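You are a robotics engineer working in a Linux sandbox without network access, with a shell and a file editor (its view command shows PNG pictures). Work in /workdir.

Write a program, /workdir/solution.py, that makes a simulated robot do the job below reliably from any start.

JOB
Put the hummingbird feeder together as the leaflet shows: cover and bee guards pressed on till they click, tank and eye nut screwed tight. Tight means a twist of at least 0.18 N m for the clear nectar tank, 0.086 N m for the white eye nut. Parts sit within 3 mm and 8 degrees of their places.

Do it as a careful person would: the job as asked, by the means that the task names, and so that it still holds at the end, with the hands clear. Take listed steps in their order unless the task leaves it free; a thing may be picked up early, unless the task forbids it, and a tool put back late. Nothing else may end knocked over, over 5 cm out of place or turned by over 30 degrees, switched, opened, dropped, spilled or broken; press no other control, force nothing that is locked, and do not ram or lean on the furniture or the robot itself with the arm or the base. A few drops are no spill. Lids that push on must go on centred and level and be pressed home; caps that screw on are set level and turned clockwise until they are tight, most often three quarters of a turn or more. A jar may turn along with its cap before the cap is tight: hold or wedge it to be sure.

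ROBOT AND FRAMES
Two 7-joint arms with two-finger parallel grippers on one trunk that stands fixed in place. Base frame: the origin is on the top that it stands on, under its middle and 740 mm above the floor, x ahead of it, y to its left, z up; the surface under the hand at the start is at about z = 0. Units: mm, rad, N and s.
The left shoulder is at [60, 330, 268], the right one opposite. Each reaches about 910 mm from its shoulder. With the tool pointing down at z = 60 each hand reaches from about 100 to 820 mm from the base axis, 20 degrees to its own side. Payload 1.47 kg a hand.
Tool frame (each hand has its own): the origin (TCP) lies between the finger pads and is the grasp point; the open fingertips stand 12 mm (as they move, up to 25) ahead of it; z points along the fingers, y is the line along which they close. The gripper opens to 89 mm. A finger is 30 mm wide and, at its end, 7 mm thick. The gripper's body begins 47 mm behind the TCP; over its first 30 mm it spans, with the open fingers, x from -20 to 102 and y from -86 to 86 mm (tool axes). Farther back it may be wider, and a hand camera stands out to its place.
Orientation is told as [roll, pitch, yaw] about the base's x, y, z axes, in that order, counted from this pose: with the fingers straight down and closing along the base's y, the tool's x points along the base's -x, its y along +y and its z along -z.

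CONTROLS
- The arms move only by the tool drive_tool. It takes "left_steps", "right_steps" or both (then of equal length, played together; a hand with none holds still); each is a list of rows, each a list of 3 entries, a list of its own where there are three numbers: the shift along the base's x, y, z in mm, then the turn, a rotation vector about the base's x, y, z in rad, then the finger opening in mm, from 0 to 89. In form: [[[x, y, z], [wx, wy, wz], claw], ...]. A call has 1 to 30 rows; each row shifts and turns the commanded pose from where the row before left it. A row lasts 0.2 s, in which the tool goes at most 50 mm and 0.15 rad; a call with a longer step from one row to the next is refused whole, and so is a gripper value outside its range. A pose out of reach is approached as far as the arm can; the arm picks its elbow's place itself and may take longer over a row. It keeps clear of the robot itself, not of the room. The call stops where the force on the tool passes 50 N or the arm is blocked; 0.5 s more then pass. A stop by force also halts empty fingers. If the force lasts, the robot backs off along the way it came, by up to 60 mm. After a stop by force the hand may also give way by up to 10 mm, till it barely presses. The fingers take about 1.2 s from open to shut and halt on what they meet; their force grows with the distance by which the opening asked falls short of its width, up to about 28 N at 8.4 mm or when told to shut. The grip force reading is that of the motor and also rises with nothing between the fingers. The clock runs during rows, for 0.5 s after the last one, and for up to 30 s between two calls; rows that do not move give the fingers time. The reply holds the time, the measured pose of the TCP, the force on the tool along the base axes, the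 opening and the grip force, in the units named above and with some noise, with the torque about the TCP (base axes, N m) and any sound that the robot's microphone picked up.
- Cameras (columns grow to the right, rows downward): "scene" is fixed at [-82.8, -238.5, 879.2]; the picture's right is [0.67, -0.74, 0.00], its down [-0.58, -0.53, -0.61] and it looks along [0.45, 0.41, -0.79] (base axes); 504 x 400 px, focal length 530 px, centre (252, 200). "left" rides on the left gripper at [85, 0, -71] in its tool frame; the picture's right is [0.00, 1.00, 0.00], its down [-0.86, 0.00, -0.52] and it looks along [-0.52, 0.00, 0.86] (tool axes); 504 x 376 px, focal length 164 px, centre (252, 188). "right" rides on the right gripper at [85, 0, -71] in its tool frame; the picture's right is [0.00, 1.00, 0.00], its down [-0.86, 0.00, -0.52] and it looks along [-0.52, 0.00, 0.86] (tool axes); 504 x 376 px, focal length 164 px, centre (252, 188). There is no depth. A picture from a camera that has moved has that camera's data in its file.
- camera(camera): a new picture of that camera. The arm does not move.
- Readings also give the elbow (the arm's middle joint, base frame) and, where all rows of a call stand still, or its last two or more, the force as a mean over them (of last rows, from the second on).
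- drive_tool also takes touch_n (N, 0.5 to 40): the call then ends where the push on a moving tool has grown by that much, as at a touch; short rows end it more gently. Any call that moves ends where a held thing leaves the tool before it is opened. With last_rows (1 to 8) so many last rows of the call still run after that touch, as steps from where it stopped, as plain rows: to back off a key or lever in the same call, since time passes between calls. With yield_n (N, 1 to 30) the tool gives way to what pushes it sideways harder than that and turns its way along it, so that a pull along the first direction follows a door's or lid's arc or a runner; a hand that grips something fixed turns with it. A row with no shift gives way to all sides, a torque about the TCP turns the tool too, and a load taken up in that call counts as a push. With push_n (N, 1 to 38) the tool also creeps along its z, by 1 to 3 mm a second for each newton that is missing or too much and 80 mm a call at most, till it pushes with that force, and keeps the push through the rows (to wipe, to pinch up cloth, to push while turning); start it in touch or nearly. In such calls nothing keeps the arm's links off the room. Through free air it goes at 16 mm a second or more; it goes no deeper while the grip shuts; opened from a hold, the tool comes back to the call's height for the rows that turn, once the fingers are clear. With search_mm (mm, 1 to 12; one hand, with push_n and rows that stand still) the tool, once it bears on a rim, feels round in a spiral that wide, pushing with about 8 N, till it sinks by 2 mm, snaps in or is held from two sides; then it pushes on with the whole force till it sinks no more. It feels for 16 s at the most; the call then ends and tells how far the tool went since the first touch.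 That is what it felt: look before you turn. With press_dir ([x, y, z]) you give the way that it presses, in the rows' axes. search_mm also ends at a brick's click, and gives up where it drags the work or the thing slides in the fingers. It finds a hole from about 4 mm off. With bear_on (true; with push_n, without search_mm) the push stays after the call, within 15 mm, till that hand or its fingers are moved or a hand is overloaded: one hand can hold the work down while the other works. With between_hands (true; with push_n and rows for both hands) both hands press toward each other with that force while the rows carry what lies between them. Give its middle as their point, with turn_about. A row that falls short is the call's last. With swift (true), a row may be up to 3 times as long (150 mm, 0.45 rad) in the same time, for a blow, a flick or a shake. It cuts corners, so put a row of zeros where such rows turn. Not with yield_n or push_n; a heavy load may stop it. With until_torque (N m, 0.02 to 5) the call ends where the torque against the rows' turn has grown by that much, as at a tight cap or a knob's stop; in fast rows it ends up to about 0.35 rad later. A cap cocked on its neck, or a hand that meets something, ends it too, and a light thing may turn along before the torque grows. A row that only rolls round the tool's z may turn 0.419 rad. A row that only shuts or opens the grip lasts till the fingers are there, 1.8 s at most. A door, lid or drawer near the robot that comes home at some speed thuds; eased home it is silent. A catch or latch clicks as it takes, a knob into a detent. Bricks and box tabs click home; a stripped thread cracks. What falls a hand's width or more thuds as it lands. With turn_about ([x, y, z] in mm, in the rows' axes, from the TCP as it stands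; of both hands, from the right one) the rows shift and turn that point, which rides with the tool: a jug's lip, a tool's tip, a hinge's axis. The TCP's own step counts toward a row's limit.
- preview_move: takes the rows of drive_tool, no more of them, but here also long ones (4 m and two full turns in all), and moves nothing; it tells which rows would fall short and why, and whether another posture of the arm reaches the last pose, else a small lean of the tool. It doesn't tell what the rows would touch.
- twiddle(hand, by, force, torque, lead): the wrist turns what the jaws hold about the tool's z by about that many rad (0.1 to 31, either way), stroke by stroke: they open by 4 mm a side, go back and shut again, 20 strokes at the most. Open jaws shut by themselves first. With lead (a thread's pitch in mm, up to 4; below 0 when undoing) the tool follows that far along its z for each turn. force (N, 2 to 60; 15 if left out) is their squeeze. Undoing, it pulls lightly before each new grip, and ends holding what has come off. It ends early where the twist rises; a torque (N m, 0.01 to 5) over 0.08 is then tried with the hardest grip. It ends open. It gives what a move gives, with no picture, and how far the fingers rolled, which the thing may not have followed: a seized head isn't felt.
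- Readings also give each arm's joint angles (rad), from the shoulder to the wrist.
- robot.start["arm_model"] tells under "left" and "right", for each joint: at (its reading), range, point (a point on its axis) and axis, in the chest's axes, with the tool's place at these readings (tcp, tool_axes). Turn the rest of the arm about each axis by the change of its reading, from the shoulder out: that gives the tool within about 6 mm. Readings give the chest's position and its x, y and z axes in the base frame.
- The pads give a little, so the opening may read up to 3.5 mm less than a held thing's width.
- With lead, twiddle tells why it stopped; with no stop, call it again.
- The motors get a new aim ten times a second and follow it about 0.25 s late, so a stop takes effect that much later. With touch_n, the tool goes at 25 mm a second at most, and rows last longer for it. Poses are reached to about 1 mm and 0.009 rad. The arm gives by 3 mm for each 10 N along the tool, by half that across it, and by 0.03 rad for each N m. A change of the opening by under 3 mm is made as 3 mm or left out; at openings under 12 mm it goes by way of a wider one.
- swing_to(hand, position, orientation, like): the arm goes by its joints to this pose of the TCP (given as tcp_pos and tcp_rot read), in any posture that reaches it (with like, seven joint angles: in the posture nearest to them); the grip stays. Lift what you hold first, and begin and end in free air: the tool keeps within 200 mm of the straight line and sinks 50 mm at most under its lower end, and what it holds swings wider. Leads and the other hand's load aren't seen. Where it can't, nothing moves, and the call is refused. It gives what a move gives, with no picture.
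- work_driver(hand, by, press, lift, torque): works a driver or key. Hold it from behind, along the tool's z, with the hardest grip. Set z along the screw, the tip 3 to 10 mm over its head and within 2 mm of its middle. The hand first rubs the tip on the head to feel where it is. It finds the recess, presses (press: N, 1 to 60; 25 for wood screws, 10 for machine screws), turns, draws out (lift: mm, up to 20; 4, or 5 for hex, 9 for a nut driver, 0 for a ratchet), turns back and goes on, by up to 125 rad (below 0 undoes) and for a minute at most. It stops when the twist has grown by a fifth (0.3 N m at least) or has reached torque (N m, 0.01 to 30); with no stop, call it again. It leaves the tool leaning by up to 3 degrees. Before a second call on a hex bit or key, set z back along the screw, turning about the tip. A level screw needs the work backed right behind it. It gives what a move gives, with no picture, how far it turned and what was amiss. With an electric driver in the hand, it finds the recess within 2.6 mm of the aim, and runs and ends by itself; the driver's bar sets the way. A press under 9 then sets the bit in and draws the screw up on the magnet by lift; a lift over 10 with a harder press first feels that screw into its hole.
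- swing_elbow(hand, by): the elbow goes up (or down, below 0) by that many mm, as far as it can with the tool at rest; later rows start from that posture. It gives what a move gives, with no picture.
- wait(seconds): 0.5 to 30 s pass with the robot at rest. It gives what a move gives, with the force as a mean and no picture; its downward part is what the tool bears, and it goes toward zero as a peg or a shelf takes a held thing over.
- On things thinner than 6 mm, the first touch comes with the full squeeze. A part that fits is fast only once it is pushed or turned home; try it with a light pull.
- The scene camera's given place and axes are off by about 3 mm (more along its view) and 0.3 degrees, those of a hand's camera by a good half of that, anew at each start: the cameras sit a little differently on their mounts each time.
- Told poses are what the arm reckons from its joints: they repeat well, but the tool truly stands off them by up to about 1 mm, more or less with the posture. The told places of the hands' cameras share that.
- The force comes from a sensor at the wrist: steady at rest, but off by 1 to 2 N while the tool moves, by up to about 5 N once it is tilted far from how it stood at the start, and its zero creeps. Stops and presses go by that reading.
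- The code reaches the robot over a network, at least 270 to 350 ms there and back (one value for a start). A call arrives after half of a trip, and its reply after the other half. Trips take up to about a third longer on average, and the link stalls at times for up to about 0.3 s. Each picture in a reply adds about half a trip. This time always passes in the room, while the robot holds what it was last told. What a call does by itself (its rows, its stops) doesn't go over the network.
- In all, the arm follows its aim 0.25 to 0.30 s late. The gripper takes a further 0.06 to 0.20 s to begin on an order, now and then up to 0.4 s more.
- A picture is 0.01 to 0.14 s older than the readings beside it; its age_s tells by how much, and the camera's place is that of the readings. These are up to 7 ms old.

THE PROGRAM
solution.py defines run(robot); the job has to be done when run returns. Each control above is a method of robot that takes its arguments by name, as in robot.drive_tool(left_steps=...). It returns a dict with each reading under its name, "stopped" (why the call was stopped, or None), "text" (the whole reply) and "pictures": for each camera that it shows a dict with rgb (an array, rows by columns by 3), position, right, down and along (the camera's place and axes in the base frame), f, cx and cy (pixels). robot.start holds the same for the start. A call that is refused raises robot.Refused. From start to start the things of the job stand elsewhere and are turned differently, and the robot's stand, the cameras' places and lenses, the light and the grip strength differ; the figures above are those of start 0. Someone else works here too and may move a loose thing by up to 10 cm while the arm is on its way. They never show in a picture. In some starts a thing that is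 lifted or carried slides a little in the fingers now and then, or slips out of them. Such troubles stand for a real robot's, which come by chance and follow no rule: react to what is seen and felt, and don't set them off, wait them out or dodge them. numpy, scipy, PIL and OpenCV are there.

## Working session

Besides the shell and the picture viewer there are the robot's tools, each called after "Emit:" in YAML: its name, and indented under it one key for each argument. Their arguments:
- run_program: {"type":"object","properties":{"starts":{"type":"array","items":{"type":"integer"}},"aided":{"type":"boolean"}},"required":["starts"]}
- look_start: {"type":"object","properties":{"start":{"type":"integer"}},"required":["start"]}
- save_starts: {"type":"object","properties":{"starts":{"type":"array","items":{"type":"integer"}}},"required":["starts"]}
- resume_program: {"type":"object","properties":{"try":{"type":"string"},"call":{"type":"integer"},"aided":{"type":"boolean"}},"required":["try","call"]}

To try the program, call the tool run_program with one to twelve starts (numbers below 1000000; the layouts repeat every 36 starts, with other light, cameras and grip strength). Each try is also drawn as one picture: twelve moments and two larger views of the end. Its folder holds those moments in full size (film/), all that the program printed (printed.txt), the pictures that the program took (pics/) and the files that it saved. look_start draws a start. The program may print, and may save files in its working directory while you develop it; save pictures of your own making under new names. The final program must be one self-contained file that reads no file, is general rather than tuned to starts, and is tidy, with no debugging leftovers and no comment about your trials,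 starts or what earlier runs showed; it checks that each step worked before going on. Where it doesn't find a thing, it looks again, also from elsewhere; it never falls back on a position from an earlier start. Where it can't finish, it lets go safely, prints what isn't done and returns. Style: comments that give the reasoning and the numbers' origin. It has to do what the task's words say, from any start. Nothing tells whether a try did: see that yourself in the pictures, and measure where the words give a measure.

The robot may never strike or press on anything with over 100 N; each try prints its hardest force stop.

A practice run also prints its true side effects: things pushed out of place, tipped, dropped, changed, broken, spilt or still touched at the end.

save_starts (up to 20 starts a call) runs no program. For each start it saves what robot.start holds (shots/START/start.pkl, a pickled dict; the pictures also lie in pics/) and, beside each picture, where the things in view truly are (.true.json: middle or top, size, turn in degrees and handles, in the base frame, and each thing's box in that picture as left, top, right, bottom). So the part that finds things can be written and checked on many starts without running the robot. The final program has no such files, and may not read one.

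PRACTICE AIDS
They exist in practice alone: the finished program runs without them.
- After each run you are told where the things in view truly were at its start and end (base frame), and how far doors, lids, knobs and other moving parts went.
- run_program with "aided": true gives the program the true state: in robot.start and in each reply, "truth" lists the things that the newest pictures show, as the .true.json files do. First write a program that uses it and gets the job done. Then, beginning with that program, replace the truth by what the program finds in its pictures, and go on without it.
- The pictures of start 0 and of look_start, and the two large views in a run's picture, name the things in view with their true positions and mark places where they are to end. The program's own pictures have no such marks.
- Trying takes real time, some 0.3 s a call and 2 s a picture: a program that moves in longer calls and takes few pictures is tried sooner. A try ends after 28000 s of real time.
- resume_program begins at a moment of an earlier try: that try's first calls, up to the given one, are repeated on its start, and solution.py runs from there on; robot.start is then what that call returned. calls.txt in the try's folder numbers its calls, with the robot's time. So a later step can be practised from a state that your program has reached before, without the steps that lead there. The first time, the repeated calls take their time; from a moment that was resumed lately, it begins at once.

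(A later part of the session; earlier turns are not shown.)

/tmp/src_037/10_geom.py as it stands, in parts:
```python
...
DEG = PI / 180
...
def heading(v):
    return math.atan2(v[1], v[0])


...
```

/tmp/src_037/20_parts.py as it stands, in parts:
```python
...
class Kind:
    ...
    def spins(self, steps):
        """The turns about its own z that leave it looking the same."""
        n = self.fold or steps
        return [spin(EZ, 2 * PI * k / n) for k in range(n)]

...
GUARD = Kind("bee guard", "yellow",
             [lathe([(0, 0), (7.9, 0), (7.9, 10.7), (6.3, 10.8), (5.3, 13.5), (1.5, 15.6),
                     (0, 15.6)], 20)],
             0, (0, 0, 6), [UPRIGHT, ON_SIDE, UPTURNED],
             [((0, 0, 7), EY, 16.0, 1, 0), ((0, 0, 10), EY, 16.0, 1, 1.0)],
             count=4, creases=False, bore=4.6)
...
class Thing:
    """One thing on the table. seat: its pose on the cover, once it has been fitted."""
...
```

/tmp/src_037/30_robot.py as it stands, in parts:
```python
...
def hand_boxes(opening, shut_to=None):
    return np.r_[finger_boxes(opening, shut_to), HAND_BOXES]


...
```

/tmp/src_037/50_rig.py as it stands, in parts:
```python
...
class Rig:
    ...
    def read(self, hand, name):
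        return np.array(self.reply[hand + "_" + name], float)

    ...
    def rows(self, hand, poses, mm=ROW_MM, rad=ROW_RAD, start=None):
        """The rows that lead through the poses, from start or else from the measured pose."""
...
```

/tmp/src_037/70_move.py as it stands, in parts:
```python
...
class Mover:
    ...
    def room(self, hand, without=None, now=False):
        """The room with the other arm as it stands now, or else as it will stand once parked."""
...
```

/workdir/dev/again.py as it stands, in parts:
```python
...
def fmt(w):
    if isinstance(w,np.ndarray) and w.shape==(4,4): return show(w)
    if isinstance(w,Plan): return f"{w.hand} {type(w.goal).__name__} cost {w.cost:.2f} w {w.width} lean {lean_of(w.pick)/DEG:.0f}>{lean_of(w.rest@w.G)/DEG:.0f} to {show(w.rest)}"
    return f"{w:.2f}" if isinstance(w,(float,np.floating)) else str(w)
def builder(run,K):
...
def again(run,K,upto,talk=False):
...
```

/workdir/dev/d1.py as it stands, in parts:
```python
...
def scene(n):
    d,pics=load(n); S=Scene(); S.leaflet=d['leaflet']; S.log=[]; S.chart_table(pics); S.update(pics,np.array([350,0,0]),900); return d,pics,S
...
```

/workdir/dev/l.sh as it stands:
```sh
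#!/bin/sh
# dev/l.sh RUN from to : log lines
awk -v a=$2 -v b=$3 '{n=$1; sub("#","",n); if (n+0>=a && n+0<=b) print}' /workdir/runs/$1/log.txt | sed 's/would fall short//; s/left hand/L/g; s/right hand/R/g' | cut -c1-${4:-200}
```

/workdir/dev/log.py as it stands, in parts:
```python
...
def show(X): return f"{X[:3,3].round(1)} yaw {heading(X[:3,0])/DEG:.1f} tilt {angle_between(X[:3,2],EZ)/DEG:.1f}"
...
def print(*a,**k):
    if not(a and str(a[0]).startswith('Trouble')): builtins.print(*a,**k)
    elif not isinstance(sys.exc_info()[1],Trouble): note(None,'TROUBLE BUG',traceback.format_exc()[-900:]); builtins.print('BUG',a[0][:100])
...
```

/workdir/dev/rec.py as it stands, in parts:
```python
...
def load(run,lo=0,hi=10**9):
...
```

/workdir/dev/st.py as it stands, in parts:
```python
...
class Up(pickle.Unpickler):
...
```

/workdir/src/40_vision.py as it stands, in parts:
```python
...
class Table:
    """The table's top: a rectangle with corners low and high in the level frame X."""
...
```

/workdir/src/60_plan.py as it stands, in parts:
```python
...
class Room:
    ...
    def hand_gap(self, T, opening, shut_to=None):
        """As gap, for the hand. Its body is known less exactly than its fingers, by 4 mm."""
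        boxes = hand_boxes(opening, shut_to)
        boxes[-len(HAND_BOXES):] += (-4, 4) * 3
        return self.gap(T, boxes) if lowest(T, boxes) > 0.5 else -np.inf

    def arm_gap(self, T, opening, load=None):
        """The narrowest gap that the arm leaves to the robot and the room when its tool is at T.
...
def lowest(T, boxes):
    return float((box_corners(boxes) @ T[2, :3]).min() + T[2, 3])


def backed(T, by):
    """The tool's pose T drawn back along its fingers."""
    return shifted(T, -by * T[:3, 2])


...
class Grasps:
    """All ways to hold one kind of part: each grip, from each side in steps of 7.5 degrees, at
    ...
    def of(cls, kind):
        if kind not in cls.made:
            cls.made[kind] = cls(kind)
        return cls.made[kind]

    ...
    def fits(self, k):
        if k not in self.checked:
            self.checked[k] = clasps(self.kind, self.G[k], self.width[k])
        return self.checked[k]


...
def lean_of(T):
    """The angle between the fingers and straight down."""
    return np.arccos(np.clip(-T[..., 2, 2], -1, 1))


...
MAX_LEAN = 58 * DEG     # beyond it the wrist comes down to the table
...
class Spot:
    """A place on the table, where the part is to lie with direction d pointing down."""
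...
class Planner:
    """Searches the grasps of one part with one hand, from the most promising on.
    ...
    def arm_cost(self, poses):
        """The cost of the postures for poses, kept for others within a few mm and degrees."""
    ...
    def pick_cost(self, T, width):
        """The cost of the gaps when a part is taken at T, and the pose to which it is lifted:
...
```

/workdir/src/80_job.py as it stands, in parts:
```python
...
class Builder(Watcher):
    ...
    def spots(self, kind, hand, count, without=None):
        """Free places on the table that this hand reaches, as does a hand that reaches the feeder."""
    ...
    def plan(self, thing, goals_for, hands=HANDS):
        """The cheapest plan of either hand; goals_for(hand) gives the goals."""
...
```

```bash
cd /workdir; cat src/50_rig.py src/70_move.py; cat dev/log.py dev/r1.py
```

```text
# ======================================================================================
# The robot's controls
# ======================================================================================

ROW_MM, ROW_RAD, ROWS = 48.0, 0.145, 30      # just under drive_tool's limits


class Rig:
    """Sends calls to the robot and keeps the newest readings."""

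    def __init__(self, robot):
        self.robot, self.reply = robot, dict(robot.start)
        self.arms = {hand: Arm(robot.start, hand) for hand in HANDS}
        self.mounts = {hand: np.zeros(6) for hand in HANDS}
        self.asked = {hand: float(robot.start[hand + "_opening"]) for hand in HANDS}
        self.sounds = []

    def call(self, control, **arguments):
        self.reply.update(getattr(self.robot, control)(**arguments))
        self.sounds += re.findall(r"heard: (.*)", self.reply["text"])
        return self.reply

    def read(self, hand, name):
        return np.array(self.reply[hand + "_" + name], float)

    def tool(self, hand):
        return pose(self.read(hand, "tcp_pos"),
                    Rotation.from_euler("xyz", self.read(hand, "tcp_rot")).as_matrix() @ DOWN)

    def joints(self, hand):
        return self.read(hand, "joint angles")

    def opening(self, hand):
        return float(self.read(hand, "opening"))

    def shapes(self, hand=None):
        """The robot as balls, without the hand that looks."""
        return np.concatenate([MAST] + [with_cables(arm.balls(self.joints(h)))[(LINK_OF < 5) | (h != hand)]
                                        for h, arm in self.arms.items()])

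    def picture(self, hand, shot=None):
        shot = shot or self.call("camera", camera=hand)["pictures"][hand]
        return Picture(shot, self.shapes(hand), self.tool(hand), self.opening(hand), self.mounts[hand])

    def rows(self, hand, poses, mm=ROW_MM, rad=ROW_RAD, start=None):
        """The rows that lead through the poses, from start or else from the measured pose."""
        out, at = [], self.tool(hand) if start is None else start
        for T in poses:
            shift, turn = T[:3, 3] - at[:3, 3], rotvec(T[:3, :3] @ at[:3, :3].T)
            n = max(1, math.ceil(norm(shift) / mm), math.ceil(norm(turn) / rad))
            out += [[(shift / n).tolist(), (turn / n).tolist(), self.asked[hand]]] * n
            at = T
        return out

    def slide(self, hand, by, count):
        return [[(np.asarray(by, float) / count).tolist(), [0, 0, 0], self.asked[hand]] for _ in range(count)]

    def still(self, hand, count):
        return self.slide(hand, (0, 0, 0), count)

    def in_reach(self, hand, rows):
        try:
            return "fall short" not in self.call("preview_move", **{hand + "_steps": rows})["text"]
        except self.robot.Refused:
            return False

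    def play(self, hand, rows, **options):
        """Runs rows; gives the reason if they were stopped."""
        for first in range(0, len(rows), ROWS):
            stopped = self.call("drive_tool", **{hand + "_steps": rows[first:first + ROWS]},
                                **options)["stopped"]
            if stopped:
                return stopped
        return None

    def drive(self, hand, poses, mm=ROW_MM, rad=ROW_RAD, **options):
        return self.play(hand, self.rows(hand, poses, mm, rad), **options)

    def stand(self, hand, count, **options):
        return self.play(hand, self.still(hand, count), **options)

    def fingers(self, hand, opening):
        self.asked[hand] = float(np.clip(opening, 0, 89))
        self.stand(hand, 1)

    def settle_at(self, hand, T, within=0.45):
        """A move ends up to 1 mm off, by chance; it is repeated till it ends nearer."""
        for _ in range(4):
            at = self.tool(hand)
            off = (at - T)[:3, 3]
            if norm(off[:2]) < within and abs(off[2]) < 1.2 and norm(rotvec(inv(T) @ at)) < 0.015:
                return
            self.drive(hand, [T])

    def twist(self, hand):
        """The torque about the vertical on the resting tool: the mean of the last reading and a
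        new one, each good to 0.01 N m."""
        last = self.read(hand, "ft_torque")[2]
        return float(last + self.call("wait", seconds=0.5)[hand + "_ft_torque"][2]) / 2


# ======================================================================================
# Moving about
# ======================================================================================

class Trouble(Exception):
    """A step has not worked. It may be tried again after a new look."""


class Load:
    """A part in a hand. G: the tool's pose in the part's frame. origin: where it lay."""

    def __init__(self, hand, kind, G, width, origin):
        self.hand, self.kind, self.G, self.width, self.origin = hand, kind, G, width, origin
        self.slid = False       # whether it has been seen or felt to move between the pads
        self.astray = False     # whether it has moved so far that its pose is unknown
        self.weight = 0.0       # the upward force read just before it was lowered to its seat


HIGH = 350.0        # a tool at this height clears the leaflet (265 mm) and the finished feeder


class Mover:
    """Takes the hands from place to place, one at a time while the other waits aside."""

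    def __init__(self, robot):
        self.rig, self.scene = Rig(robot), Scene()
        self.load = None            # the Load while a part is held
        self.aside = set()          # the hands that are parked
        self.bumps = 0              # moves that were stopped by a force
        self.lost = None            # a place where things have to be looked at anew

    def room(self, hand, without=None, now=False):
        """The room with the other arm as it stands now, or else as it will stand once parked."""
        rig, idle = self.rig, other(hand)
        q = rig.joints(idle)
        if not now and idle not in self.aside:
            q = next((rig.arms[idle].posture(T) for T in self.parking_places(idle)), q)
        return Room(rig.arms[hand], np.r_[MAST, rig.arms[idle].balls(q)],
                    [t for t in self.scene.things if t is not without], self.scene.leaflet)

    def state(self, hand):
        """The opening that the fingers have or are going to, and the hand's load."""
        load = self.load if self.load is not None and self.load.hand == hand else None
        return max(self.rig.asked[hand], self.rig.opening(hand)), load

    def holds(self):
        """The pads give, so the opening may read 3.5 mm less than the part is wide."""
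        return self.rig.opening(self.load.hand) > max(self.load.width - 5, 1.2)

    def move(self, hand, poses, **options):
        """A drive that has to arrive."""
        stopped = self.rig.drive(hand, poses, **options)
        self.check_arrival(hand, poses[-1], stopped)

    def check_arrival(self, hand, goal, stopped):
        if self.state(hand)[1] is not None and not self.holds():
            raise Trouble(f"the {self.load.kind.name} has slipped out")
        # The arm may still be on its way, or have been sprung by a push when it set out.
        for again in (lambda: self.rig.stand(hand, 3), lambda: self.rig.drive(hand, [goal], mm=4)):
            if not stopped and 3 < norm((goal - self.rig.tool(hand))[:3, 3]) < 20:
                stopped = again()
        off = inv(goal) @ self.rig.tool(hand)
        if "force" in (stopped or ""):
            self.bumps, self.lost = self.bumps + 1, self.rig.tool(hand)[:3, 3]
        if stopped or norm(off[:3, 3]) > 4 or norm(rotvec(off)) > 0.06:
            raise Trouble(f"the {hand} hand did not arrive ({stopped or 'out of reach'})")

    def rise(self, hand, z):
        T = self.rig.tool(hand)
        if T[2, 3] < z - 2:
            self.rig.drive(hand, [shifted(T, (z - T[2, 3]) * EZ)])

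    def elbow_up(self, hand):
        rig = self.rig
        if not rig.arms[hand].is_up(rig.joints(hand), 24 * DEG):
            rig.call("swing_elbow", hand=hand, by=400)

    def right_posture(self, hand):
        """Brings the arm into the postures that the planning counts on, by its joints if need be.
        Such a swing may sink by 50 mm and stray by 200 mm, so it is made high up."""
        rig, arm = self.rig, self.rig.arms[hand]
        self.elbow_up(hand)
        if arm.is_up(rig.joints(hand), 45 * DEG):
            return
        azimuth, radius, _, roll, *_ = arm.polar(rig.tool(hand))
        if not self.follow_route(hand, arm.pose_at(azimuth, np.clip(radius, 330, 550), HIGH + 90, roll)):
            self.rise(hand, HIGH + 90)
        room = self.room(hand, now=True)
        poses = [arm.pose_at(arm.side * a * DEG, 380, HIGH + 90) for a in (0, 30, -30, 60)]
        for T in sorted(poses, key=lambda T: -min(room.behind(T[:3, 3]), 250)):
            try:
                rig.call("swing_to", hand=hand, position=T[:3, 3].tolist(), like=arm.posture(T).tolist(),
                         orientation=Rotation.from_matrix(T[:3, :3] @ DOWN).as_euler("xyz").tolist())
                return
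            except rig.robot.Refused:
                continue

    def get_ready(self):
        """Lifts both hands and turns their last joints away from the ends of their range."""
        for hand in HANDS:
            self.rise(hand, HIGH)
            arm = self.rig.arms[hand]
            at = arm.polar(self.rig.tool(hand), self.rig.joints(hand))
            self.rig.drive(hand, [arm.pose_at(*at[:3], np.clip(at[3], -1.8, 1.8))])
            self.right_posture(hand)

    def parking_places(self, hand):
        """High up, and as far from the other arm as the railing allows."""
        arm = self.rig.arms[hand]
        room = Room(arm, MAST, [], self.scene.leaflet)
        for azimuth, radius in itertools.product((60, 85, 110, 135, 35, 15, 0, -15), (400, 330, 270)):
            T = arm.pose_at(arm.side * azimuth * DEG, radius, HIGH)
            if room.allows(T, 89.0):
                yield T

    def step_aside(self, hand):
        if hand not in self.aside:
            self.right_posture(hand)
            if any(self.follow_route(hand, T) for T in itertools.islice(self.parking_places(hand), 5)):
                self.aside.add(hand)

    def visit(self, hand, goal, opening=None):
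        """Takes a hand to a pose, where empty fingers get that opening; False if there is no way."""
        self.step_aside(other(hand))
        self.aside.discard(hand)
        self.right_posture(hand)
        opening = opening if self.state(hand)[1] is None else None
        if self.follow_route(hand, goal, opening):
            return True
        # A hand that seems to be inside something is so only by a mistake; it feels its way up.
        at = self.rig.tool(hand)
        if at[2, 3] > 200 or self.room(hand, now=True).gaps(at, *self.state(hand))[0] > -5:
            return False
        self.rig.drive(hand, [shifted(at, 150 * EZ)], mm=5, touch_n=4)
        return self.follow_route(hand, goal, opening)

    def can_look_from(self, room, hand, T):
        """Empty fingers are opened wide for a picture."""
        opening, load = self.state(hand)
        return room.allows(T, 89.0 if load is None else opening, load)

    def travel(self, hand, goal):
        if not self.visit(hand, goal):
            raise Trouble(f"there is no free way for the {hand} hand")

    def follow_route(self, hand, goal, opening=None):
        """Takes the first free way that the robot's own preview passes; False if there is none."""
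        rig = self.rig
        router = Router(self.room(hand, now=True), rig.tool(hand), rig.joints(hand), goal, *self.state(hand))
        for legs in router.ways():
            stride = max(2, math.ceil(sum(map(len, legs)) / (ROWS - len(legs))))
            rows = rig.rows(hand, [T for leg in legs for T in leg[::-stride][::-1]], np.inf, np.inf)
            if len(rows) > 1 and not rig.in_reach(hand, rows):
                continue
            rows, at = [], None
            for leg in legs:        # a still row at each corner keeps the arm from cutting it
                rows += rig.still(hand, int(at is not None)) + rig.rows(hand, leg, start=at)
                at = leg[-1]
            if opening not in (None, rig.asked[hand]):
                rig.asked[hand] = opening
                rows += rig.still(hand, 1)
            self.check_arrival(hand, goal, rig.play(hand, rows))
            self.elbow_up(hand)
            return True
        return False


import time, pickle, traceback
np.set_printoptions(precision=2,suppress=True,linewidth=170)
def swivel(arm,q):
    e,w=(T[:3,3] for T in arm.frames(q)[3:5]); d=unit(w-arm.shoulder); up=unit(EZ-d*d[2]); v=e-arm.shoulder; v=v-d*(v@d)
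    return math.atan2(v@np.cross(d,up),v@up)
LOG=open('log.txt','w'); NOTES=open('notes.txt','w'); NC=[0]; T0=time.time(); REC=open('record.pkl','wb')
def pack(r):
    r=dict(r); r['pictures']={k:dict(v,rgb=cv2.imencode('.png',np.asarray(v['rgb']))[1]) for k,v in (r.get('pictures') or {}).items()}; return r
_call=Rig.call
def call(self,control,**k):
    t=time.time()
    if NC[0]==0: pickle.dump(pack(self.robot.start),REC)
    try: raw=getattr(self.robot,control)(**k)
    except self.robot.Refused as e:
        NC[0]+=1; pickle.dump((control,str(e)),REC); print(NC[0],control,'REFUSED',e,file=LOG); raise
    pickle.dump((control,pack(raw)),REC); REC.flush()
    class Once:
        def __getattr__(s,n): return lambda **k: raw
    robot,self.robot=self.robot,Once()
    try: r=_call(self,control,**k)
    finally: self.robot=robot
    NC[0]+=1
    hs=[h for h in HANDS if h+'_steps' in k or k.get('hand')==h or k.get('camera')==h] or [h for h in HANDS if self.asked[h]<89][:1]
    for h in hs:
        extra=[l.replace('the force on the tool changed by as much as was asked','touch').split('; the commanded')[0][:200] for l in r['text'].split('\n') if not any(w in l for w in('tcp_','contact_force','ft_torque','opening:','finger_force','joint angles','_elbow','chest','clock','mean force','joints allow'))]
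        opts={a:b for a,b in k.items() if not a.endswith('_steps') and a not in('hand','camera','press_dir')}
        if control in('camera','preview_move'): print(NC[0],control[:3],h[0],[e for e in extra if e not in('taken','every row is in reach')] or '',file=LOG)
        else: print(NC[0],control[:3],h[0],len(k.get(h+'_steps',[])),opts or '','p',r[h+'_tcp_pos'],'r',np.array(r[h+'_tcp_rot']),'F',r[h+'_contact_force'],'Tz',r[h+'_ft_torque'][2],'op',r[h+'_opening'],'sw',round(swivel(self.arms[h],r[h+'_joint angles'])/DEG),'q7',r[h+'_joint angles'][6],extra or '',file=LOG)
    LOG.flush(); return r
Rig.call=call
def show(X): return f"{X[:3,3].round(1)} yaw {heading(X[:3,0])/DEG:.1f} tilt {angle_between(X[:3,2],EZ)/DEG:.1f}"
def fmt(w):
    if isinstance(w,np.ndarray) and w.shape==(4,4): return show(w)
    if isinstance(w,Plan): return f"{w.hand} {type(w.goal).__name__} cost {w.cost:.2f} w {w.width} lean {lean_of(w.pick)/DEG:.0f}>{lean_of(w.rest@w.G)/DEG:.0f} to {w.rest[:3,3].round()}"
    if isinstance(w,(float,np.floating)): return f"{w:.2f}"
    return str(w)
def note(self,*words):
    for f in (NOTES,LOG): print(f'#{NC[0]} {time.time()-T0:.0f}s',*map(fmt,words),file=f); f.flush()
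Watcher.note=note
def spy(cls,name,after):
    f=getattr(cls,name)
    def g(self,*a,**k):
        r=f(self,*a,**k); after(self,r,*a); return r
    setattr(cls,name,g)
spy(Watcher,'survey',lambda s,r,*a:note(s,'survey',[k.name for k in s.scene.missing()],' '.join(f"{t.kind.name.split()[-1][:3]}{t.kind.lie_of(t.X)[0]}:{t.rating:.2f}" for t in s.scene.things if t.kind is not BOWL)))
spy(Watcher,'inspect',lambda s,r,h,t,*a:note(s,'inspect',t.kind.name,t in s.scene.things,t.X,getattr(t,'marks',''),len(s.scene.things)))
_T=Trouble.__init__
def _ti(self,*a): _T(self,*a); note(None,'TROUBLE',*a)
Trouble.__init__=_ti

PICS=[]
spy(Rig,'picture',lambda s,r,*a:(PICS.append(r),setattr(r,'call',NC[0]),len(PICS)>24 and PICS.pop(0)))
class Pk(pickle.Pickler):
    def persistent_id(s,o): return o.name if isinstance(o,Kind) else None
class Up(pickle.Unpickler):
    def persistent_load(s,n): return next(k for k in KINDS+[BOWL] if k.name==n)
def save_state(b):
    def T(t): return None if t is None else dict(t.__dict__)
    d={k:v for k,v in b.__dict__.items() if k not in('rig','scene','feeder','load')}
    Pk(open(f'state_{NC[0]}.pkl','wb')).dump((d,{k:(v.__dict__ if k=='table' else v) for k,v in b.scene.__dict__.items() if k not in('things','log')},[T(t) for t in b.scene.things],
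        None if b.feeder is None else b.scene.things.index(b.feeder),b.rig.mounts,b.rig.asked,b.rig.reply|{'pictures':{}}))
def load_state(b,path):
    d,sc,things,fi,mounts,asked,reply=Up(open(path,'rb')).load()
    b.__dict__.update(d); b.scene.__dict__.update(sc); b.scene.things=[]; b.scene.table=Table(**sc['table'])
    for t in things: x=Thing(t['kind'],t['X']); x.__dict__.update(t); b.scene.things.append(x)
    b.feeder=None if fi is None else b.scene.things[fi]; b.rig.mounts,b.rig.asked=mounts,asked; b.rig.reply.update(reply)
_adv=Builder.advance
def adv(self,step):
    try: save_state(self)
    except Exception: traceback.print_exc(file=LOG)
    note(self,'=====',step.kind.name,'try',self.tries); return _adv(self,step)
Builder.advance=adv
import builtins
def print(*a,**k):
    if not(a and str(a[0]).startswith('Trouble')): builtins.print(*a,**k)
    elif not isinstance(sys.exc_info()[1],Trouble): note(None,'TROUBLE BUG',traceback.format_exc()[-900:]); builtins.print('BUG',a[0][:100])
import sys; B_=[]
def run(robot):
    if RESUME:
        start=pickle.load(open(RESUME.rsplit('/',1)[0]+'/record.pkl','rb'))
        robot.start.update({k:v for k,v in start.items() if k not in robot.start})
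    b=Builder(robot); B_.append(b)
    try:
        if RESUME: load_state(b,RESUME); b.tries-=1
        b.build()
        note(b,'END',b.undone()); print('END',b.undone())
    except Exception: traceback.print_exc(file=LOG); LOG.flush(); print(traceback.format_exc()[-600:])
```

```bash
cd /workdir; cat dev/st.py; grep -n "guard" runs/033_start12/notes.txt | grep plan | head; ls runs/033_start12/state_* | tail -22 | tr '\n' ' '; grep -n "FOOT" src/*.py; grep -n "GUARD" -A8 src/20_parts.py | head -40
```

```text
exec(open('/workdir/dev/rec.py').read())
import resource; resource.setrlimit(resource.RLIMIT_AS,(3<<30,3<<30))
class Up(pickle.Unpickler):
    def persistent_load(s,n): return next(k for k in KINDS+[BOWL] if k.name==n)
def state(w,path):
    d,sc,things,fi,mounts,asked,reply=Up(open(path,'rb')).load()
    w.scene.__dict__.update(sc); w.scene.things=[]; w.scene.table=Table(**sc['table'])
    for t in things: x=Thing(t['kind'],t['X']); x.__dict__.update(t); w.scene.things.append(x)
    w.feeder=None if fi is None else w.scene.things[fi]
    for h in HANDS: w.rig.mounts[h][:]=mounts[h]
def setup(run,k,calls):
    w,P=load(run,min(calls)-6,max(calls)); state(w,f'/workdir/runs/{run}/state_{k}.pkl'); pics=[P[c] for c in calls]
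    for p in pics: p.table=w.scene.table; p.place()
    return w,pics
88:#343 449s plan bee guard [ 153.1 -306.8    0. ] yaw -8.1 tilt 0.1 right Spot cost 3.93 w 16.0 lean 38>38 to [300.  80.   0.]
90:#373 474s plan bee guard [ 156.6 -306.8    0. ] yaw -18.4 tilt 0.1 right Spot cost 3.51 w 16.0 lean 38>38 to [300.  80.   0.]
93:#393 500s plan bee guard [300.   80.4  -0.1] yaw 60.0 tilt 0.1 right Seat cost 0.85 w 16.0 lean 0>0 to [ 485. -170.   39.]
95:#398 506s plan bee guard [299.7  81.    0. ] yaw 1.3 tilt 0.1 right Seat cost 0.85 w 16.0 lean 0>0 to [ 485. -170.   39.]
108:#434 569s plan bee guard [ 486.3 -579.3    0. ] yaw -5.5 tilt 0.1 right Seat cost 0.85 w 16.0 lean 0>0 to [ 419. -244.   39.]
110:#439 574s plan bee guard [ 485.9 -579.4    0. ] yaw -4.5 tilt 0.3 right Seat cost 0.85 w 16.0 lean 0>0 to [ 419. -244.   39.]
120:#461 618s plan bee guard [ 100.5 -415.6    0. ] yaw 26.5 tilt 0.2 right Spot cost 4.01 w 16.0 lean 37>38 to [ 380. -500.    0.]
122:#491 656s plan bee guard [ 100.3 -414.9    0. ] yaw 30.5 tilt 0.1 right Spot cost 3.96 w 16.0 lean 37>38 to [ 380. -500.    0.]
125:#514 692s plan bee guard [ 379.9 -500.5    0.8] yaw 150.2 tilt 0.1 right Seat cost 0.87 w 16.0 lean 0>0 to [ 479. -240.   39.]
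127:#519 697s plan bee guard [ 380.4 -500.     0. ] yaw -1.4 tilt 0.3 right Seat cost 0.86 w 16.0 lean 0>0 to [ 479. -240.   39.]
runs/033_start12/state_133.pkl runs/033_start12/state_162.pkl runs/033_start12/state_197.pkl runs/033_start12/state_227.pkl runs/033_start12/state_252.pkl runs/033_start12/state_283.pkl runs/033_start12/state_314.pkl runs/033_start12/state_343.pkl runs/033_start12/state_393.pkl runs/033_start12/state_434.pkl runs/033_start12/state_44.pkl runs/033_start12/state_461.pkl runs/033_start12/state_514.pkl runs/033_start12/state_547.pkl runs/033_start12/state_583.pkl runs/033_start12/state_626.pkl runs/033_start12/state_651.pkl runs/033_start12/state_720.pkl runs/033_start12/state_749.pkl runs/033_start12/state_783.pkl runs/033_start12/state_811.pkl runs/033_start12/state_94.pkl src/30_robot.py:92:FOOT = Kind("arm's foot", None, [lathe([(0, 0), (66, 0), (66, 33), (83, 33), (83, 105), (0, 105)], 48)],
src/60_plan.py:19:        self.things = list(things) + [Thing(FOOT, pose(arm.shoulder * (1, side, 0))) for side in (1, -1)]
src/60_plan.py:61:        # The robot keeps its fingers 8 mm farther off. Low on a foot's front, FOOT is more exact.
src/80_job.py:34:FOOTPRINT = np.concatenate([COVER.cloud] + [apply(S, PERCH.cloud) for S in STEPS[1].seats])[:, :2]
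src/80_job.py:35:FOOTPRINT = FOOTPRINT[np.linalg.norm(FOOTPRINT, axis=1) > 64]
src/80_job.py:36:FOOTPRINT = FOOTPRINT[np.unique(np.round(FOOTPRINT / 3), axis=0, return_index=True)[1]]
src/80_job.py:42:    return float(cKDTree(FOOTPRINT).query(cloud)[0].min())
146:GUARD = Kind("bee guard", "yellow",
147-             [lathe([(0, 0), (7.9, 0), (7.9, 10.7), (6.3, 10.8), (5.3, 13.5), (1.5, 15.6),
148-                     (0, 15.6)], 20)],
149-             0, (0, 0, 6), [UPRIGHT, ON_SIDE, UPTURNED],
150-             [((0, 0, 7), EY, 16.0, 1, 0), ((0, 0, 10), EY, 16.0, 1, 1.0)],
151-             count=4, creases=False, bore=4.6)
152-TANK = Kind("tank", "white",
153-            [lathe([(0, 0), (15.8, 0), (15.8, 21.6), (26.8, 35.5), (26.8, 110), (25.2, 116),
154-                    (20.8, 120.4), (14.8, TANK_TOP), (4, TANK_TOP), (4, STEM_TOP - 1.5),
--
174:PARTS = [BASIN, COVER, PERCH, FLOWER, GUARD, TANK, HAT, MOAT, NUT]
175-
176-# The wooden holders and the leaflet are only in the way.
177-BLOCK = Kind("wooden block", "wood", [holder_block()], 4, (0, 0, 10), [UPRIGHT])
178-BAR = Kind("wooden bar", "wood", [box(-135, 135, -20, 20, 0, 18)], 2, (0, 0, 9), [UPRIGHT])
179-KINDS = PARTS + [BLOCK, BAR]
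180-# An A3 sheet leaning back by 30 degrees; x points from its foot to its back.
181-LEAFLET_FACE = pose((0, 0, 4), rot(EY * 30 * DEG))
182-LEAFLET = Kind("leaflet", "paper", [apply(LEAFLET_FACE, box(0, 3, -210, 210, 0, 298))],
```

```bash
cd /workdir; cat > /tmp/t12.py <<'E'
exec(open('/workdir/dev/again.py').read())
import time
b=builder('033_start12',461)
things,fi,leaflet,table=Up(open('/tmp/b_12.pkl','rb')).load()
print(type(things[0]))
b.scene.things=things; b.feeder=things[fi]; b.scene.leaflet=leaflet; b.scene.table=table
for t in things: print(t.kind.name,show(t.X),t.seat is not None)
g=[t for t in things if t.kind is GUARD and t.seat is None][0]
b.barred=[]
hand='right'
sp=b.spots(GUARD,hand,10,g); print(sp)
P=Planner(b.room(hand,g),hand,GUARD); t=time.time()
p=P.plan(g.X,[Spot(GUARD,GUARD.lies[0],xy) for xy in sp]); print(p and fmt(p),P.checks,time.time()-t)
# all picks
grasps=Grasps.of(GUARD); print(len(grasps.G),len(GUARD.spins(24)))
E
python3 /tmp/t12.py
```

```text
<class 'tuple'>Traceback (most recent call last):
  File "/tmp/t12.py", line 7, in <module>
    for t in things: print(t.kind.name,show(t.X),t.seat is not None)
                           ^^^^^^
AttributeError: 'tuple' object has no attribute 'kind'
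```

```bash
cd /workdir; cat > /tmp/t12.py <<'E'
exec(open('/workdir/dev/again.py').read())
import time
b=builder('033_start12',461)
things,fi,leaflet,table=Up(open('/tmp/b_12.pkl','rb')).load()
print(things[0], type(table))
E
python3 /tmp/t12.py; grep -rn "b_34\|b_12" /tmp/*.py | head
```

```text
(<__main__.Kind object at 0x7fa0782b0380>, array([[  0.34,   0.94,   0.  , 484.  ],
       [ -0.94,   0.34,   0.  , -24.  ],
       [  0.  ,   0.  ,   1.  ,   0.  ],
       [  0.  ,   0.  ,   0.  ,   1.  ]]), None) <class 'dict'>
/tmp/t12.py:4:things,fi,leaflet,table=Up(open('/tmp/b_12.pkl','rb')).load()
```

```bash
cd /workdir; cat > /tmp/t12.py <<'E'
exec(open('/workdir/dev/again.py').read())
import time
def loadb(p):
    b=builder('033_start12',461)
    th,fi,leaflet,table=Up(open(p,'rb')).load()
    things=[]
    for k,X,seat in th: t=Thing(k,X); t.seat=seat; things.append(t)
    b.scene.things=things; b.feeder=things[fi]; b.scene.leaflet=leaflet; b.scene.table=Table(**table); b.barred=[]
    return b
if __name__=='__main__':
  b=loadb('/tmp/b_12.pkl'); things=b.scene.things
  for t in things: print(t.kind.name,show(t.X),t.seat is not None)
  g=[t for t in things if t.kind is GUARD and t.seat is None][0]
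  hand='right'
  sp=b.spots(GUARD,hand,10,g); print(sp)
  P=Planner(b.room(hand,g),hand,GUARD); t=time.time()
  p=P.plan(g.X,[Spot(GUARD,GUARD.lies[0],xy) for xy in sp]); print(p and fmt(p),P.checks,time.time()-t)
  grasps=Grasps.of(GUARD); print(len(grasps.G),len(GUARD.spins(24)))
  picks = np.array([g.X @ S for S in GUARD.spins(24)])[:, None] @ grasps.G
  lean=lean_of(picks)
  n=0
  for k in range(len(grasps.G)):
    if lean[0,k]<MAX_LEAN and grasps.fits(k):
        for v in range(24):
            T=picks[v,k]
            if lowest(T,hand_boxes(28))<1.4: continue
            if P.arm_cost([T,backed(T,70)])<np.inf:
                c,l=P.pick_cost(T,16)
                if c<np.inf: print(k,v,round(lean[0,k]/DEG),round(grasps.cost[k],2),round(c,2),round(P.arm_cost([T,backed(T,70)]),2),P.room.hand_gap(T,28,16),P.room.arm_gap(T,28)); n+=1
  print(n)
E
python3 /tmp/t12.py | tail -70
```

```text
rain hat [484. -24.   0.] yaw -70 tilt 0 False
ant moat [358. -36.   0.] yaw 145 tilt 0 False
bee guard [ 101. -415.    0.] yaw -130 tilt 0 False
wooden bar [ 421.3 -884.3    0. ] yaw -150 tilt 0 False
tank [ 105.8 -727.4   26.9] yaw -155 tilt 90 False
wooden block [ 214.3 -552.2    0. ] yaw -55 tilt 0 False
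eye nut [148.6 229.2  14.1] yaw -129 tilt 103 False
covered basin [ 423.6 -208.8   16. ] yaw 50 tilt 0 False
perch [ 366.1 -160.6   28. ] yaw 140 tilt 0 True
perch [ 471.8 -151.3   28. ] yaw 50 tilt 0 True
perch [ 481.1 -257.    28. ] yaw -40 tilt 0 True
perch [ 375.4 -266.3   28. ] yaw -130 tilt 0 True
flower [ 394. -244.   28.] yaw -58 tilt 0 True
flower [ 458.8 -238.4   28. ] yaw -112 tilt 0 True
flower [ 453.2 -173.6   28. ] yaw -22 tilt 0 True
flower [ 388.4 -179.2   28. ] yaw -148 tilt 0 True
bee guard [ 453.2 -173.6   39.2] yaw -145 tilt 0 True
bee guard [ 394.  -244.    39.2] yaw -145 tilt 0 True
bee guard [ 458.8 -238.4   39.2] yaw 155 tilt 0 True
[array([ 420., -440.,    0.]), array([ 480., -480.,    0.]), array([ 380., -500.,    0.]), array([340., 100.,   0.]), array([ 440., -540.,    0.]), array([ 380., -580.,    0.]), array([ 480., -600.,    0.]), array([ 420., -640.,    0.]), array([ 340., -640.,    0.]), array([ 480., -680.,    0.])]
None 480 0.6300415992736816
6720 24
0
```

```bash
cd /workdir; dev/l.sh 033_start12 486 502 200; cat > /tmp/t12b.py <<'E'
__name__='x'; exec(open('/tmp/t12.py').read())
b=loadb('/tmp/b_12.pkl'); things=b.scene.things
g=[t for t in things if t.kind is GUARD and t.seat is None][0]
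hand='right'; P=Planner(b.room(hand,g),hand,GUARD)
grasps=Grasps.of(GUARD)
picks = np.array([g.X @ S for S in GUARD.spins(24)])[:, None] @ grasps.G
lean=lean_of(picks); rows=[]
for k in range(len(grasps.G)):
    if lean[0,k]<MAX_LEAN and lowest(picks[0,k],hand_boxes(28))>1.4 and grasps.fits(k):
        for v in range(24):
            T=picks[v,k]
            hg=P.room.hand_gap(T,28,16)
            if hg>0: rows.append((k,v,round(lean[0,k]/DEG),round(heading(T[:3,2])/DEG),round(heading(T[:3,0])/DEG),round(grasps.cost[k],2),round(hg,1),round(P.room.arm_gap(T,28),1),round(P.arm_cost([T]),2),round(P.arm_cost([backed(T,70)]),2)))
print(len(rows))
rows.sort(key=lambda r:-r[7])
for r in rows[:40]: print(r)
E
python3 /tmp/t12b.py
```

```text
486 pre r 
487 dri r 24  p [110.3, -541.4, 51.5] r [-0.49  0.67 -1.85] F [-0.6, -0.1, -0.5] Tz -0.07 op 88.9 sw -7 q7 -2.763 
488 cam r 
489 pre r 
490 dri r 3  p [120.0, -455.9, 51.4] r [-0.49  0.66 -1.84] F [-0.7, -0.1, -0.8] Tz -0.07 op 88.9 sw 0 q7 -2.604 
491 cam r 
#491 655s inspect bee guard True [ 100.3 -414.9    0. ] yaw 30.5 tilt 0.1 (0.82, 0.97, 2) 19
#491 656s plan bee guard [ 100.3 -414.9    0. ] yaw 30.5 tilt 0.1 right Spot cost 3.96 w 16.0 lean 37>38 to [ 380. -500.    0.]
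492 dri r 1  p [120.0, -456.1, 51.2] r [-0.49  0.66 -1.84] F [-0.5, -0.3, -0.8] Tz -0.05 op 28.8 sw 0 q7 -2.604 
493 pre r 
494 dri r 30  p [116.4, -473.2, 97.7] r [ 0.   -0.65  1.84] F [-0.5, -0.1, -0.8] Tz -0.04 op 28.8 sw 6 q7 0.113 
495 dri r 2  p [104.9, -431.0, 42.0] r [ 0.   -0.65  1.84] F [-0.7, 0.2, -0.7] Tz -0.04 op 28.8 sw 4 q7 0.101 
496 pre r 
497 dri r 1  p [105.7, -433.7, 42.6] r [ 0.   -0.65  1.84] F [-0.7, 0.0, -0.8] Tz -0.07 op 28.8 sw 4 q7 0.099 
498 dri r 1  p [105.3, -432.1, 42.3] r [-0.   -0.65  1.83] F [-0.4, -0.1, -0.7] Tz -0.05 op 28.8 sw 4 q7 0.103 
499 dri r 1  p [105.8, -432.3, 42.3] r [ 0.   -0.65  1.84] F [-0.6, 0.0, -0.8] Tz -0.04 op 28.8 sw 4 q7 0.101 
500 dri r 1  p [104.5, -433.2, 42.2] r [ 0.   -0.65  1.84] F [-0.7, 0.0, -0.8] Tz -0.05 op 28.8 sw 4 q7 0.099 
501 dri r 4 {'touch_n': 5} p [102.9, -424.2, 30.3] r [ 0.   -0.65  1.84] F [-0.6, -0.1, -0.6] Tz -0.06 op 28.8 sw 4 q7 0.093 
502 dri r 1  p [102.8, -424.3, 30.4] r [-0.01 -0.65  1.85] F [-0.8, -0.1, -0.6] Tz -0.06 op 15.2 sw 4 q7 0.084 
46
(270, 4, 52, 110, 110, np.float64(1.85), 0.3, -inf, inf, inf)
(271, 4, 52, 110, 110, np.float64(1.62), 0.3, -inf, inf, inf)
(1950, 16, 52, 110, 110, np.float64(1.85), 0.3, -inf, inf, inf)
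(1951, 16, 52, 110, 110, np.float64(1.62), 0.3, -inf, inf, inf)
(3465, 4, 23, 110, 110, np.float64(1.85), 3.4, -inf, inf, inf)
(3465, 5, 23, 125, 125, np.float64(1.85), 2.7, -inf, inf, inf)
(3505, 4, 30, 110, 110, np.float64(2.03), 1.0, -inf, inf, inf)
(3505, 5, 30, 125, 125, np.float64(2.03), 0.3, -inf, inf, inf)
(3540, 4, 38, 110, 110, np.float64(2.03), 2.7, -inf, inf, inf)
(3540, 5, 38, 125, 125, np.float64(2.03), 2.0, -inf, inf, inf)
(3585, 4, 45, 110, 110, np.float64(2.41), 0.0, -inf, inf, inf)
(3586, 4, 45, 110, 110, np.float64(2.18), 0.0, -inf, inf, inf)
(3620, 4, 52, 110, 110, np.float64(2.41), 0.9, -inf, inf, inf)
(3620, 5, 52, 125, 125, np.float64(2.41), 0.4, -inf, inf, inf)
(3621, 4, 52, 110, 110, np.float64(2.18), 0.9, -inf, inf, inf)
(3621, 5, 52, 125, 125, np.float64(2.18), 0.4, -inf, inf, inf)
(4910, 16, 30, 110, -70, np.float64(2.03), 1.0, -inf, inf, np.float64(0.04))
(4910, 17, 30, 125, -55, np.float64(2.03), 0.3, -inf, inf, np.float64(0.05))
(4935, 16, 22, 110, -70, np.float64(1.85), 3.9, -inf, inf, np.float64(0.48))
(4935, 17, 22, 125, -55, np.float64(1.85), 3.2, -inf, inf, np.float64(0.49))
(4975, 16, 15, 110, -70, np.float64(2.03), 2.5, -inf, inf, inf)
(4975, 17, 15, 125, -55, np.float64(2.03), 1.8, -inf, inf, inf)
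(5030, 16, 8, 110, -70, np.float64(2.85), 0.8, -inf, inf, inf)
(5030, 17, 8, 125, -55, np.float64(2.85), 0.1, -inf, inf, inf)
(5031, 16, 8, 110, -70, np.float64(2.62), 0.3, -inf, inf, inf)
(5145, 16, 23, 110, 110, np.float64(1.85), 3.4, -inf, inf, inf)
(5145, 17, 23, 125, 125, np.float64(1.85), 2.7, -inf, inf, inf)
(5185, 16, 30, 110, 110, np.float64(2.03), 1.0, -inf, inf, inf)
(5185, 17, 30, 125, 125, np.float64(2.03), 0.3, -inf, inf, inf)
(5220, 16, 38, 110, 110, np.float64(2.03), 2.7, -inf, inf, inf)
(5220, 17, 38, 125, 125, np.float64(2.03), 2.0, -inf, inf, inf)
(5265, 16, 45, 110, 110, np.float64(2.41), 0.0, -inf, inf, inf)
(5266, 16, 45, 110, 110, np.float64(2.18), 0.0, -inf, inf, inf)
(5300, 16, 52, 110, 110, np.float64(2.41), 0.9, -inf, inf, inf)
(5300, 17, 52, 125, 125, np.float64(2.41), 0.4, -inf, inf, inf)
(5301, 16, 52, 110, 110, np.float64(2.18), 0.9, -inf, inf, inf)
(5301, 17, 52, 125, 125, np.float64(2.18), 0.4, -inf, inf, inf)
(6590, 4, 30, 110, -70, np.float64(2.03), 1.0, -inf, inf, np.float64(0.04))
(6590, 5, 30, 125, -55, np.float64(2.03), 0.3, -inf, inf, np.float64(0.05))
(6615, 4, 22, 110, -70, np.float64(1.85), 3.9, -inf, inf, np.float64(0.48))
```

```bash
cd /workdir; cat src/30_robot.py
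```

```text
# ======================================================================================
# The shapes of the hand and the arm
# ======================================================================================

HANDS = ("left", "right")


def other(hand):
    return HANDS[1 - HANDS.index(hand)]


def tip_z(opening):
    """How far the fingertips stand ahead of the TCP: each swings on a 55 mm parallel link."""
    return 12 + math.sqrt(55 ** 2 - (35.5 - (89 - opening) / 2) ** 2) - 42


# Boxes (x0, x1, y0, y1, z0, z1) measured with the other hand's camera. In the tool frame: the
# palm, the body, the wrist, the cable box, the camera and its stalk.
HAND_BOXES = np.array([(-27, 31, -51, 51, -80, -47), (-37, 37, -51, 51, -150, -80),
                       (-42, 42, -42, 42, -290, -150), (-60, -30, -18, 18, -122, -78),
                       (72, 108, -15, 15, -98, -62), (30, 80, -8, 8, -128, -82)], float)
# From a pad's face and tip: the tip, the pad and the two parts of the linkage.
FINGER_BOXES = np.array([(-15, 15, 0, 7, -10, 0), (-15, 15, 0, 13, -44, -10),
                         (-15, 15, 0, 28, -56, -40), (-9, 9, 0, 51, -100, -52)], float)


def finger_boxes(opening, shut_to=None):
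    """The boxes of both fingers; with shut_to, all that they sweep while they shut that far."""
    inner = opening if shut_to is None else shut_to
    tips = [tip_z(o) for o in np.linspace(inner, opening, 4)]
    one = FINGER_BOXES + (0, 0, inner / 2, opening / 2, min(tips), max(tips))
    return np.r_[one, one[:, [0, 1, 3, 2, 4, 5]] * (1, 1, -1, -1, 1, 1)]


def hand_boxes(opening, shut_to=None):
    return np.r_[finger_boxes(opening, shut_to), HAND_BOXES]


def box_corners(boxes):
    return np.concatenate([boxes[:, c] for c in itertools.product((0, 1), (2, 3), (4, 5))])


def box_distances(boxes, points):
    """The distance of each point (columns) from each box (rows); below 0 inside it."""
    p, b = points.T.astype(np.float32), boxes.astype(np.float32)[..., None]
    x, y, z = (np.maximum(b[:, 2 * k] - p[k], p[k] - b[:, 2 * k + 1]) for k in range(3))
    inside = np.minimum(np.maximum(np.maximum(x, y), z), 0)
    return np.sqrt(np.maximum(x, 0) ** 2 + np.maximum(y, 0) ** 2 + np.maximum(z, 0) ** 2) + inside


def segment_distances(a, b, points):
    t = np.clip((points - a) @ (b - a) / max(float((b - a) @ (b - a)), 1e-9), 0, 1)
    return np.linalg.norm(points - a - t[:, None] * (b - a), axis=1)


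def about_y(a):
    c, s, o = np.cos(a), np.sin(a), np.zeros_like(a)
    return np.stack([c, o, s, o, o + 1, o, -s, o, c], -1).reshape(np.shape(a) + (3, 3))


def about_z(a):
    c, s, o = np.cos(a), np.sin(a), np.zeros_like(a)
    return np.stack([c, -s, o, s, c, o, o, o, o + 1], -1).reshape(np.shape(a) + (3, 3))


def mirrored(*balls):
    return np.array([(x, side * y, z, r) for x, y, z, r in balls for side in (1, -1)[:1 + (y > 0)]], float)


def placed(T, balls):
    return np.c_[apply(T, balls[:, :3]), balls[:, 3]]


# The links as balls (x, y, z, radius) in their own frames: foot, shoulder, upper arm, forearm,
# wrist, hand and open fingers. They are fitted to where preview_move says that the robot would meet itself,
# which they foretell within 8 mm.
LINKS = [mirrored((0, 0, 0, 72), (13, 0, 68, 65), (7, 0, 140, 59), (-70, 0, 35, 40)),
         mirrored((0, 0, -74, 64), (21, 0, 0, 47), (-7, 83, 3, 53)),
         mirrored((-30, 52, 86, 68), (-11, 0, 161, 72), (20, 0, 230, 58), (52, 30, 293, 60)),
         mirrored((-60, 0, 50, 58), (-77, 0, 110, 50), (-77, 0, 170, 45), (-78, 15, 215, 38),
                  (-83, 38, 258, 38), (-78, 25, 300, 36), (-78, 40, 341, 39)),
         mirrored((15, 19, 5, 52), (-40, 40, 0, 40)),
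         mirrored((0, 0, -116, 51), (92, 0, -83, 21), (-27, 0, -90, 36), (0, 0, -172, 45),
                  (0, 0, -228, 38)),
         mirrored((0, 44, -3, 23), (0, 72, -64, 16))]
LINK_OF = np.repeat(np.arange(len(LINKS)), [len(balls) for balls in LINKS])
# Which of them can meet: the foot, the shoulder and the upper arm, any link past their next.
CAN_MEET = (LINK_OF <= 2) & (LINK_OF[:, None] >= LINK_OF + 2) & (LINK_OF[:, None] <= 5)
# The robot keeps its fingers out of a drum round each arm's foot; they may reach in under it.
FOOT = Kind("arm's foot", None, [lathe([(0, 0), (66, 0), (66, 33), (83, 33), (83, 105), (0, 105)], 48)],
            0, (0, 0, 0), [])
# The stand of the overhead camera between the arms.
MAST = np.r_[[(3, 0, 27, 44), (-18, 0, 45, 41), (-7, 0, 87, 30)],
             np.linspace((-13, 0, 125, 21), (-84, 0, 450, 24), 12),
             np.linspace((-88, 0, 480, 31), (-110, 0, 750, 35), 7)]
CAMERA = np.array([85.0, 0, -71])       # in the tool's frame


def with_cables(balls):
    """An arm's balls, widened to take in all that shows of it in a picture."""
    return balls + np.outer(LINK_OF > 0, (0, 0, 0, 16))


def ball_gaps(a, b):
    return np.linalg.norm(a[:, None, :3] - b[:, :3], axis=2) - a[:, None, 3] - b[:, 3]


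class Arm:
    """The kinematics of one arm. With all joints at 0 it points straight up; joints 1, 3, 5
    and 7 then turn about z and the others about y. The links are those of arm_model."""

    UPPER = np.array([52.5, 0, 293.0])      # shoulder to elbow
    FORE = np.array([-77.5, 0, 342.5])      # elbow to wrist
    HAND = np.array([-76.0, 0, 246.8])      # wrist to TCP

    def __init__(self, start, hand):
        model = start["arm_model"][hand]
        self.shoulder = np.array(start["chest position"]) + model["point"][0]
        self.limits = np.array(model["range"])
        mirror = np.sign(model["axis"][0][2])       # the left arm's joints count the other way
        self.signs = np.array([mirror, 1, mirror, 1, mirror, 1, mirror])
        self.side = np.sign(self.shoulder[1])

    def frames(self, q):
        """The poses of the LINKS at the joint readings q."""
        q = np.asarray(q, float) * self.signs
        R1 = about_z(q[0])
        R3 = R1 @ about_y(q[1]) @ about_z(q[2])
        R4 = R3 @ about_y(q[3])
        R6 = R4 @ about_z(q[4]) @ about_y(q[5])
        elbow = self.shoulder + R3 @ self.UPPER
        wrist = elbow + R4 @ self.FORE
        tool = pose(wrist + R6 @ self.HAND, R6 @ about_z(q[6] + PI))
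        return [pose(self.shoulder * (1, 1, 0)), pose(self.shoulder, R1), pose(self.shoulder, R3),
                pose(elbow, R4), pose(wrist, R6), tool, tool]

    def balls(self, q):
        return np.concatenate([placed(T, balls) for T, balls in zip(self.frames(q), LINKS)])

    def postures(self, T):
        """All postures that reach T, the last joint taken in steps of 3 degrees.

        That joint fixes the wrist's place, its distance fixes the elbow's bend, and the forearm
        must be square to the sixth axis. Gives joint readings, elbows and wrists."""
        q7 = np.tile(np.arange(-PI, PI, 3 * DEG), 2)
        branch = np.repeat([1.0, -1.0], len(q7) // 2)
        R6 = T[:3, :3] @ about_z(-q7 - PI)
        wrist = T[:3, 3] - R6 @ self.HAND
        d = wrist - self.shoulder
        span = np.linalg.norm(d, axis=1)
        d /= span[:, None]
        a, b = norm(self.UPPER), norm(self.FORE)
        bend = (span ** 2 - a * a - b * b) / (2 * a * b)
        q4 = (math.atan2(*self.UPPER[::2]) - math.atan2(*self.FORE[::2])
              + np.arccos(np.clip(bend, -1, 1)))
        in_plane = self.UPPER + about_y(q4) @ self.FORE
        lean = np.arctan2(in_plane[:, 0], in_plane[:, 2])
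        y6 = R6[:, :, 1]
        along = (d * y6).sum(1)
        e1 = y6 - along[:, None] * d
        size = np.maximum(np.linalg.norm(e1, axis=1), 1e-9)
        e1 /= size[:, None]
        k = -along / size / np.tan(q4 - lean)
        ok = (np.abs(bend) < 1) & (np.abs(k) < 1)
        u = k[:, None] * e1 + (branch * np.sqrt(np.maximum(1 - k * k, 0)))[:, None] * np.cross(d, e1)
        y3, z3 = np.cross(d, u), np.cos(lean)[:, None] * d - np.sin(lean)[:, None] * u
        y3, z3, R6, q4, q7, wrist = (x[ok] for x in (y3, z3, R6, q4, q7, wrist))
        R3 = np.stack([np.cross(y3, z3), y3, z3], 2)
        rest = np.swapaxes(R3 @ about_y(q4), 1, 2) @ R6
        q = np.stack([np.arctan2(z3[:, 1], z3[:, 0]), np.arccos(np.clip(z3[:, 2], -1, 1)),
                      np.arctan2(R3[:, 2, 1], -R3[:, 2, 0]), q4,
                      np.arctan2(-rest[:, 0, 1], rest[:, 1, 1]),
                      np.arctan2(-rest[:, 2, 0], rest[:, 2, 2]), q7], 1)
        twin = q * (1, -1, 1, 1, 1, 1, 1) + (PI, 0, PI, 0, 0, 0, 0)      # the shoulder's other way
        q = np.r_[q, twin]
        q[:, [0, 2]] = wrap(q[:, [0, 2]])
        q *= self.signs
        ok = ((q > self.limits[:, 0] + 0.01) & (q < self.limits[:, 1] - 0.01))[:, :6].all(1)
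        elbow = self.shoulder + R3 @ self.UPPER
        return q[ok], np.r_[elbow, elbow][ok], np.r_[wrist, wrist][ok]

    def swivel(self, elbow, wrist):
        """How far the elbow is swung out of the upright plane through shoulder and wrist."""
        d, v = wrist - self.shoulder, elbow - self.shoulder
        side = np.cross(d, EZ)
        up = np.cross(side, d) / np.linalg.norm(d, axis=-1, keepdims=True)
        return np.abs(np.arctan2((v * side).sum(-1), (v * up).sum(-1)))

    def is_up(self, q, within):
        """Whether it is in one of the postures that posture() gives, but for so much swivel."""
        elbow, wrist = (T[:3, 3] for T in self.frames(q)[3:5])
        return self.swivel(elbow, wrist) < within and max(abs(q[2]), abs(q[4])) < 1.9

    def posture(self, T):
        """The elbow-up posture that reaches T with room left in all joints, or None.

        The arm moves its joints as little as it can, so it stays in this family of postures,
        in which its links are well above the hand."""
        q, elbow, wrist = self.postures(T)
        swivel = self.swivel(elbow, wrist)
        ok = ((swivel < 15 * DEG) & (np.abs(q[:, 2]) < PI / 2) & (q[:, 3] > 0.75) & (q[:, 3] < 3.06)
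              & (np.abs(q[:, 4]) < 1.5))
        if not ok.any():
            return None
        q = q[ok][np.hypot(swivel[ok], 0.25 * q[ok, 4]).argmin()]
        return q if abs(q[6]) < 2.9 else None

    def polar(self, T, q=None):
        """T as seen from the shoulder: azimuth, radius, height, roll (0: the camera outward) and
        lean (2). The roll is wound as the last joint is in posture q."""
        p = T[:3, 3] - self.shoulder
        R = rot(-EZ * heading(p)) @ T[:3, :3]
        lean = align(-EZ, R[:, 2])
        wound = 0.0 if q is None else -self.signs[6] * q[6]
        roll = wound + wrap(heading(rot(-lean) @ R[:, 0]) - wound)
        return np.array([heading(p), norm(p[:2]), T[2, 3], roll, lean[0], lean[1]])

    def pose_at(self, azimuth, radius, z, roll=0.0, lean_x=0.0, lean_y=0.0):
        return pose(self.shoulder * (1, 1, 0) + radius * level(azimuth) + z * EZ,
                    rot(EZ * azimuth) @ rot((lean_x, lean_y, 0)) @ down(roll + PI))
```

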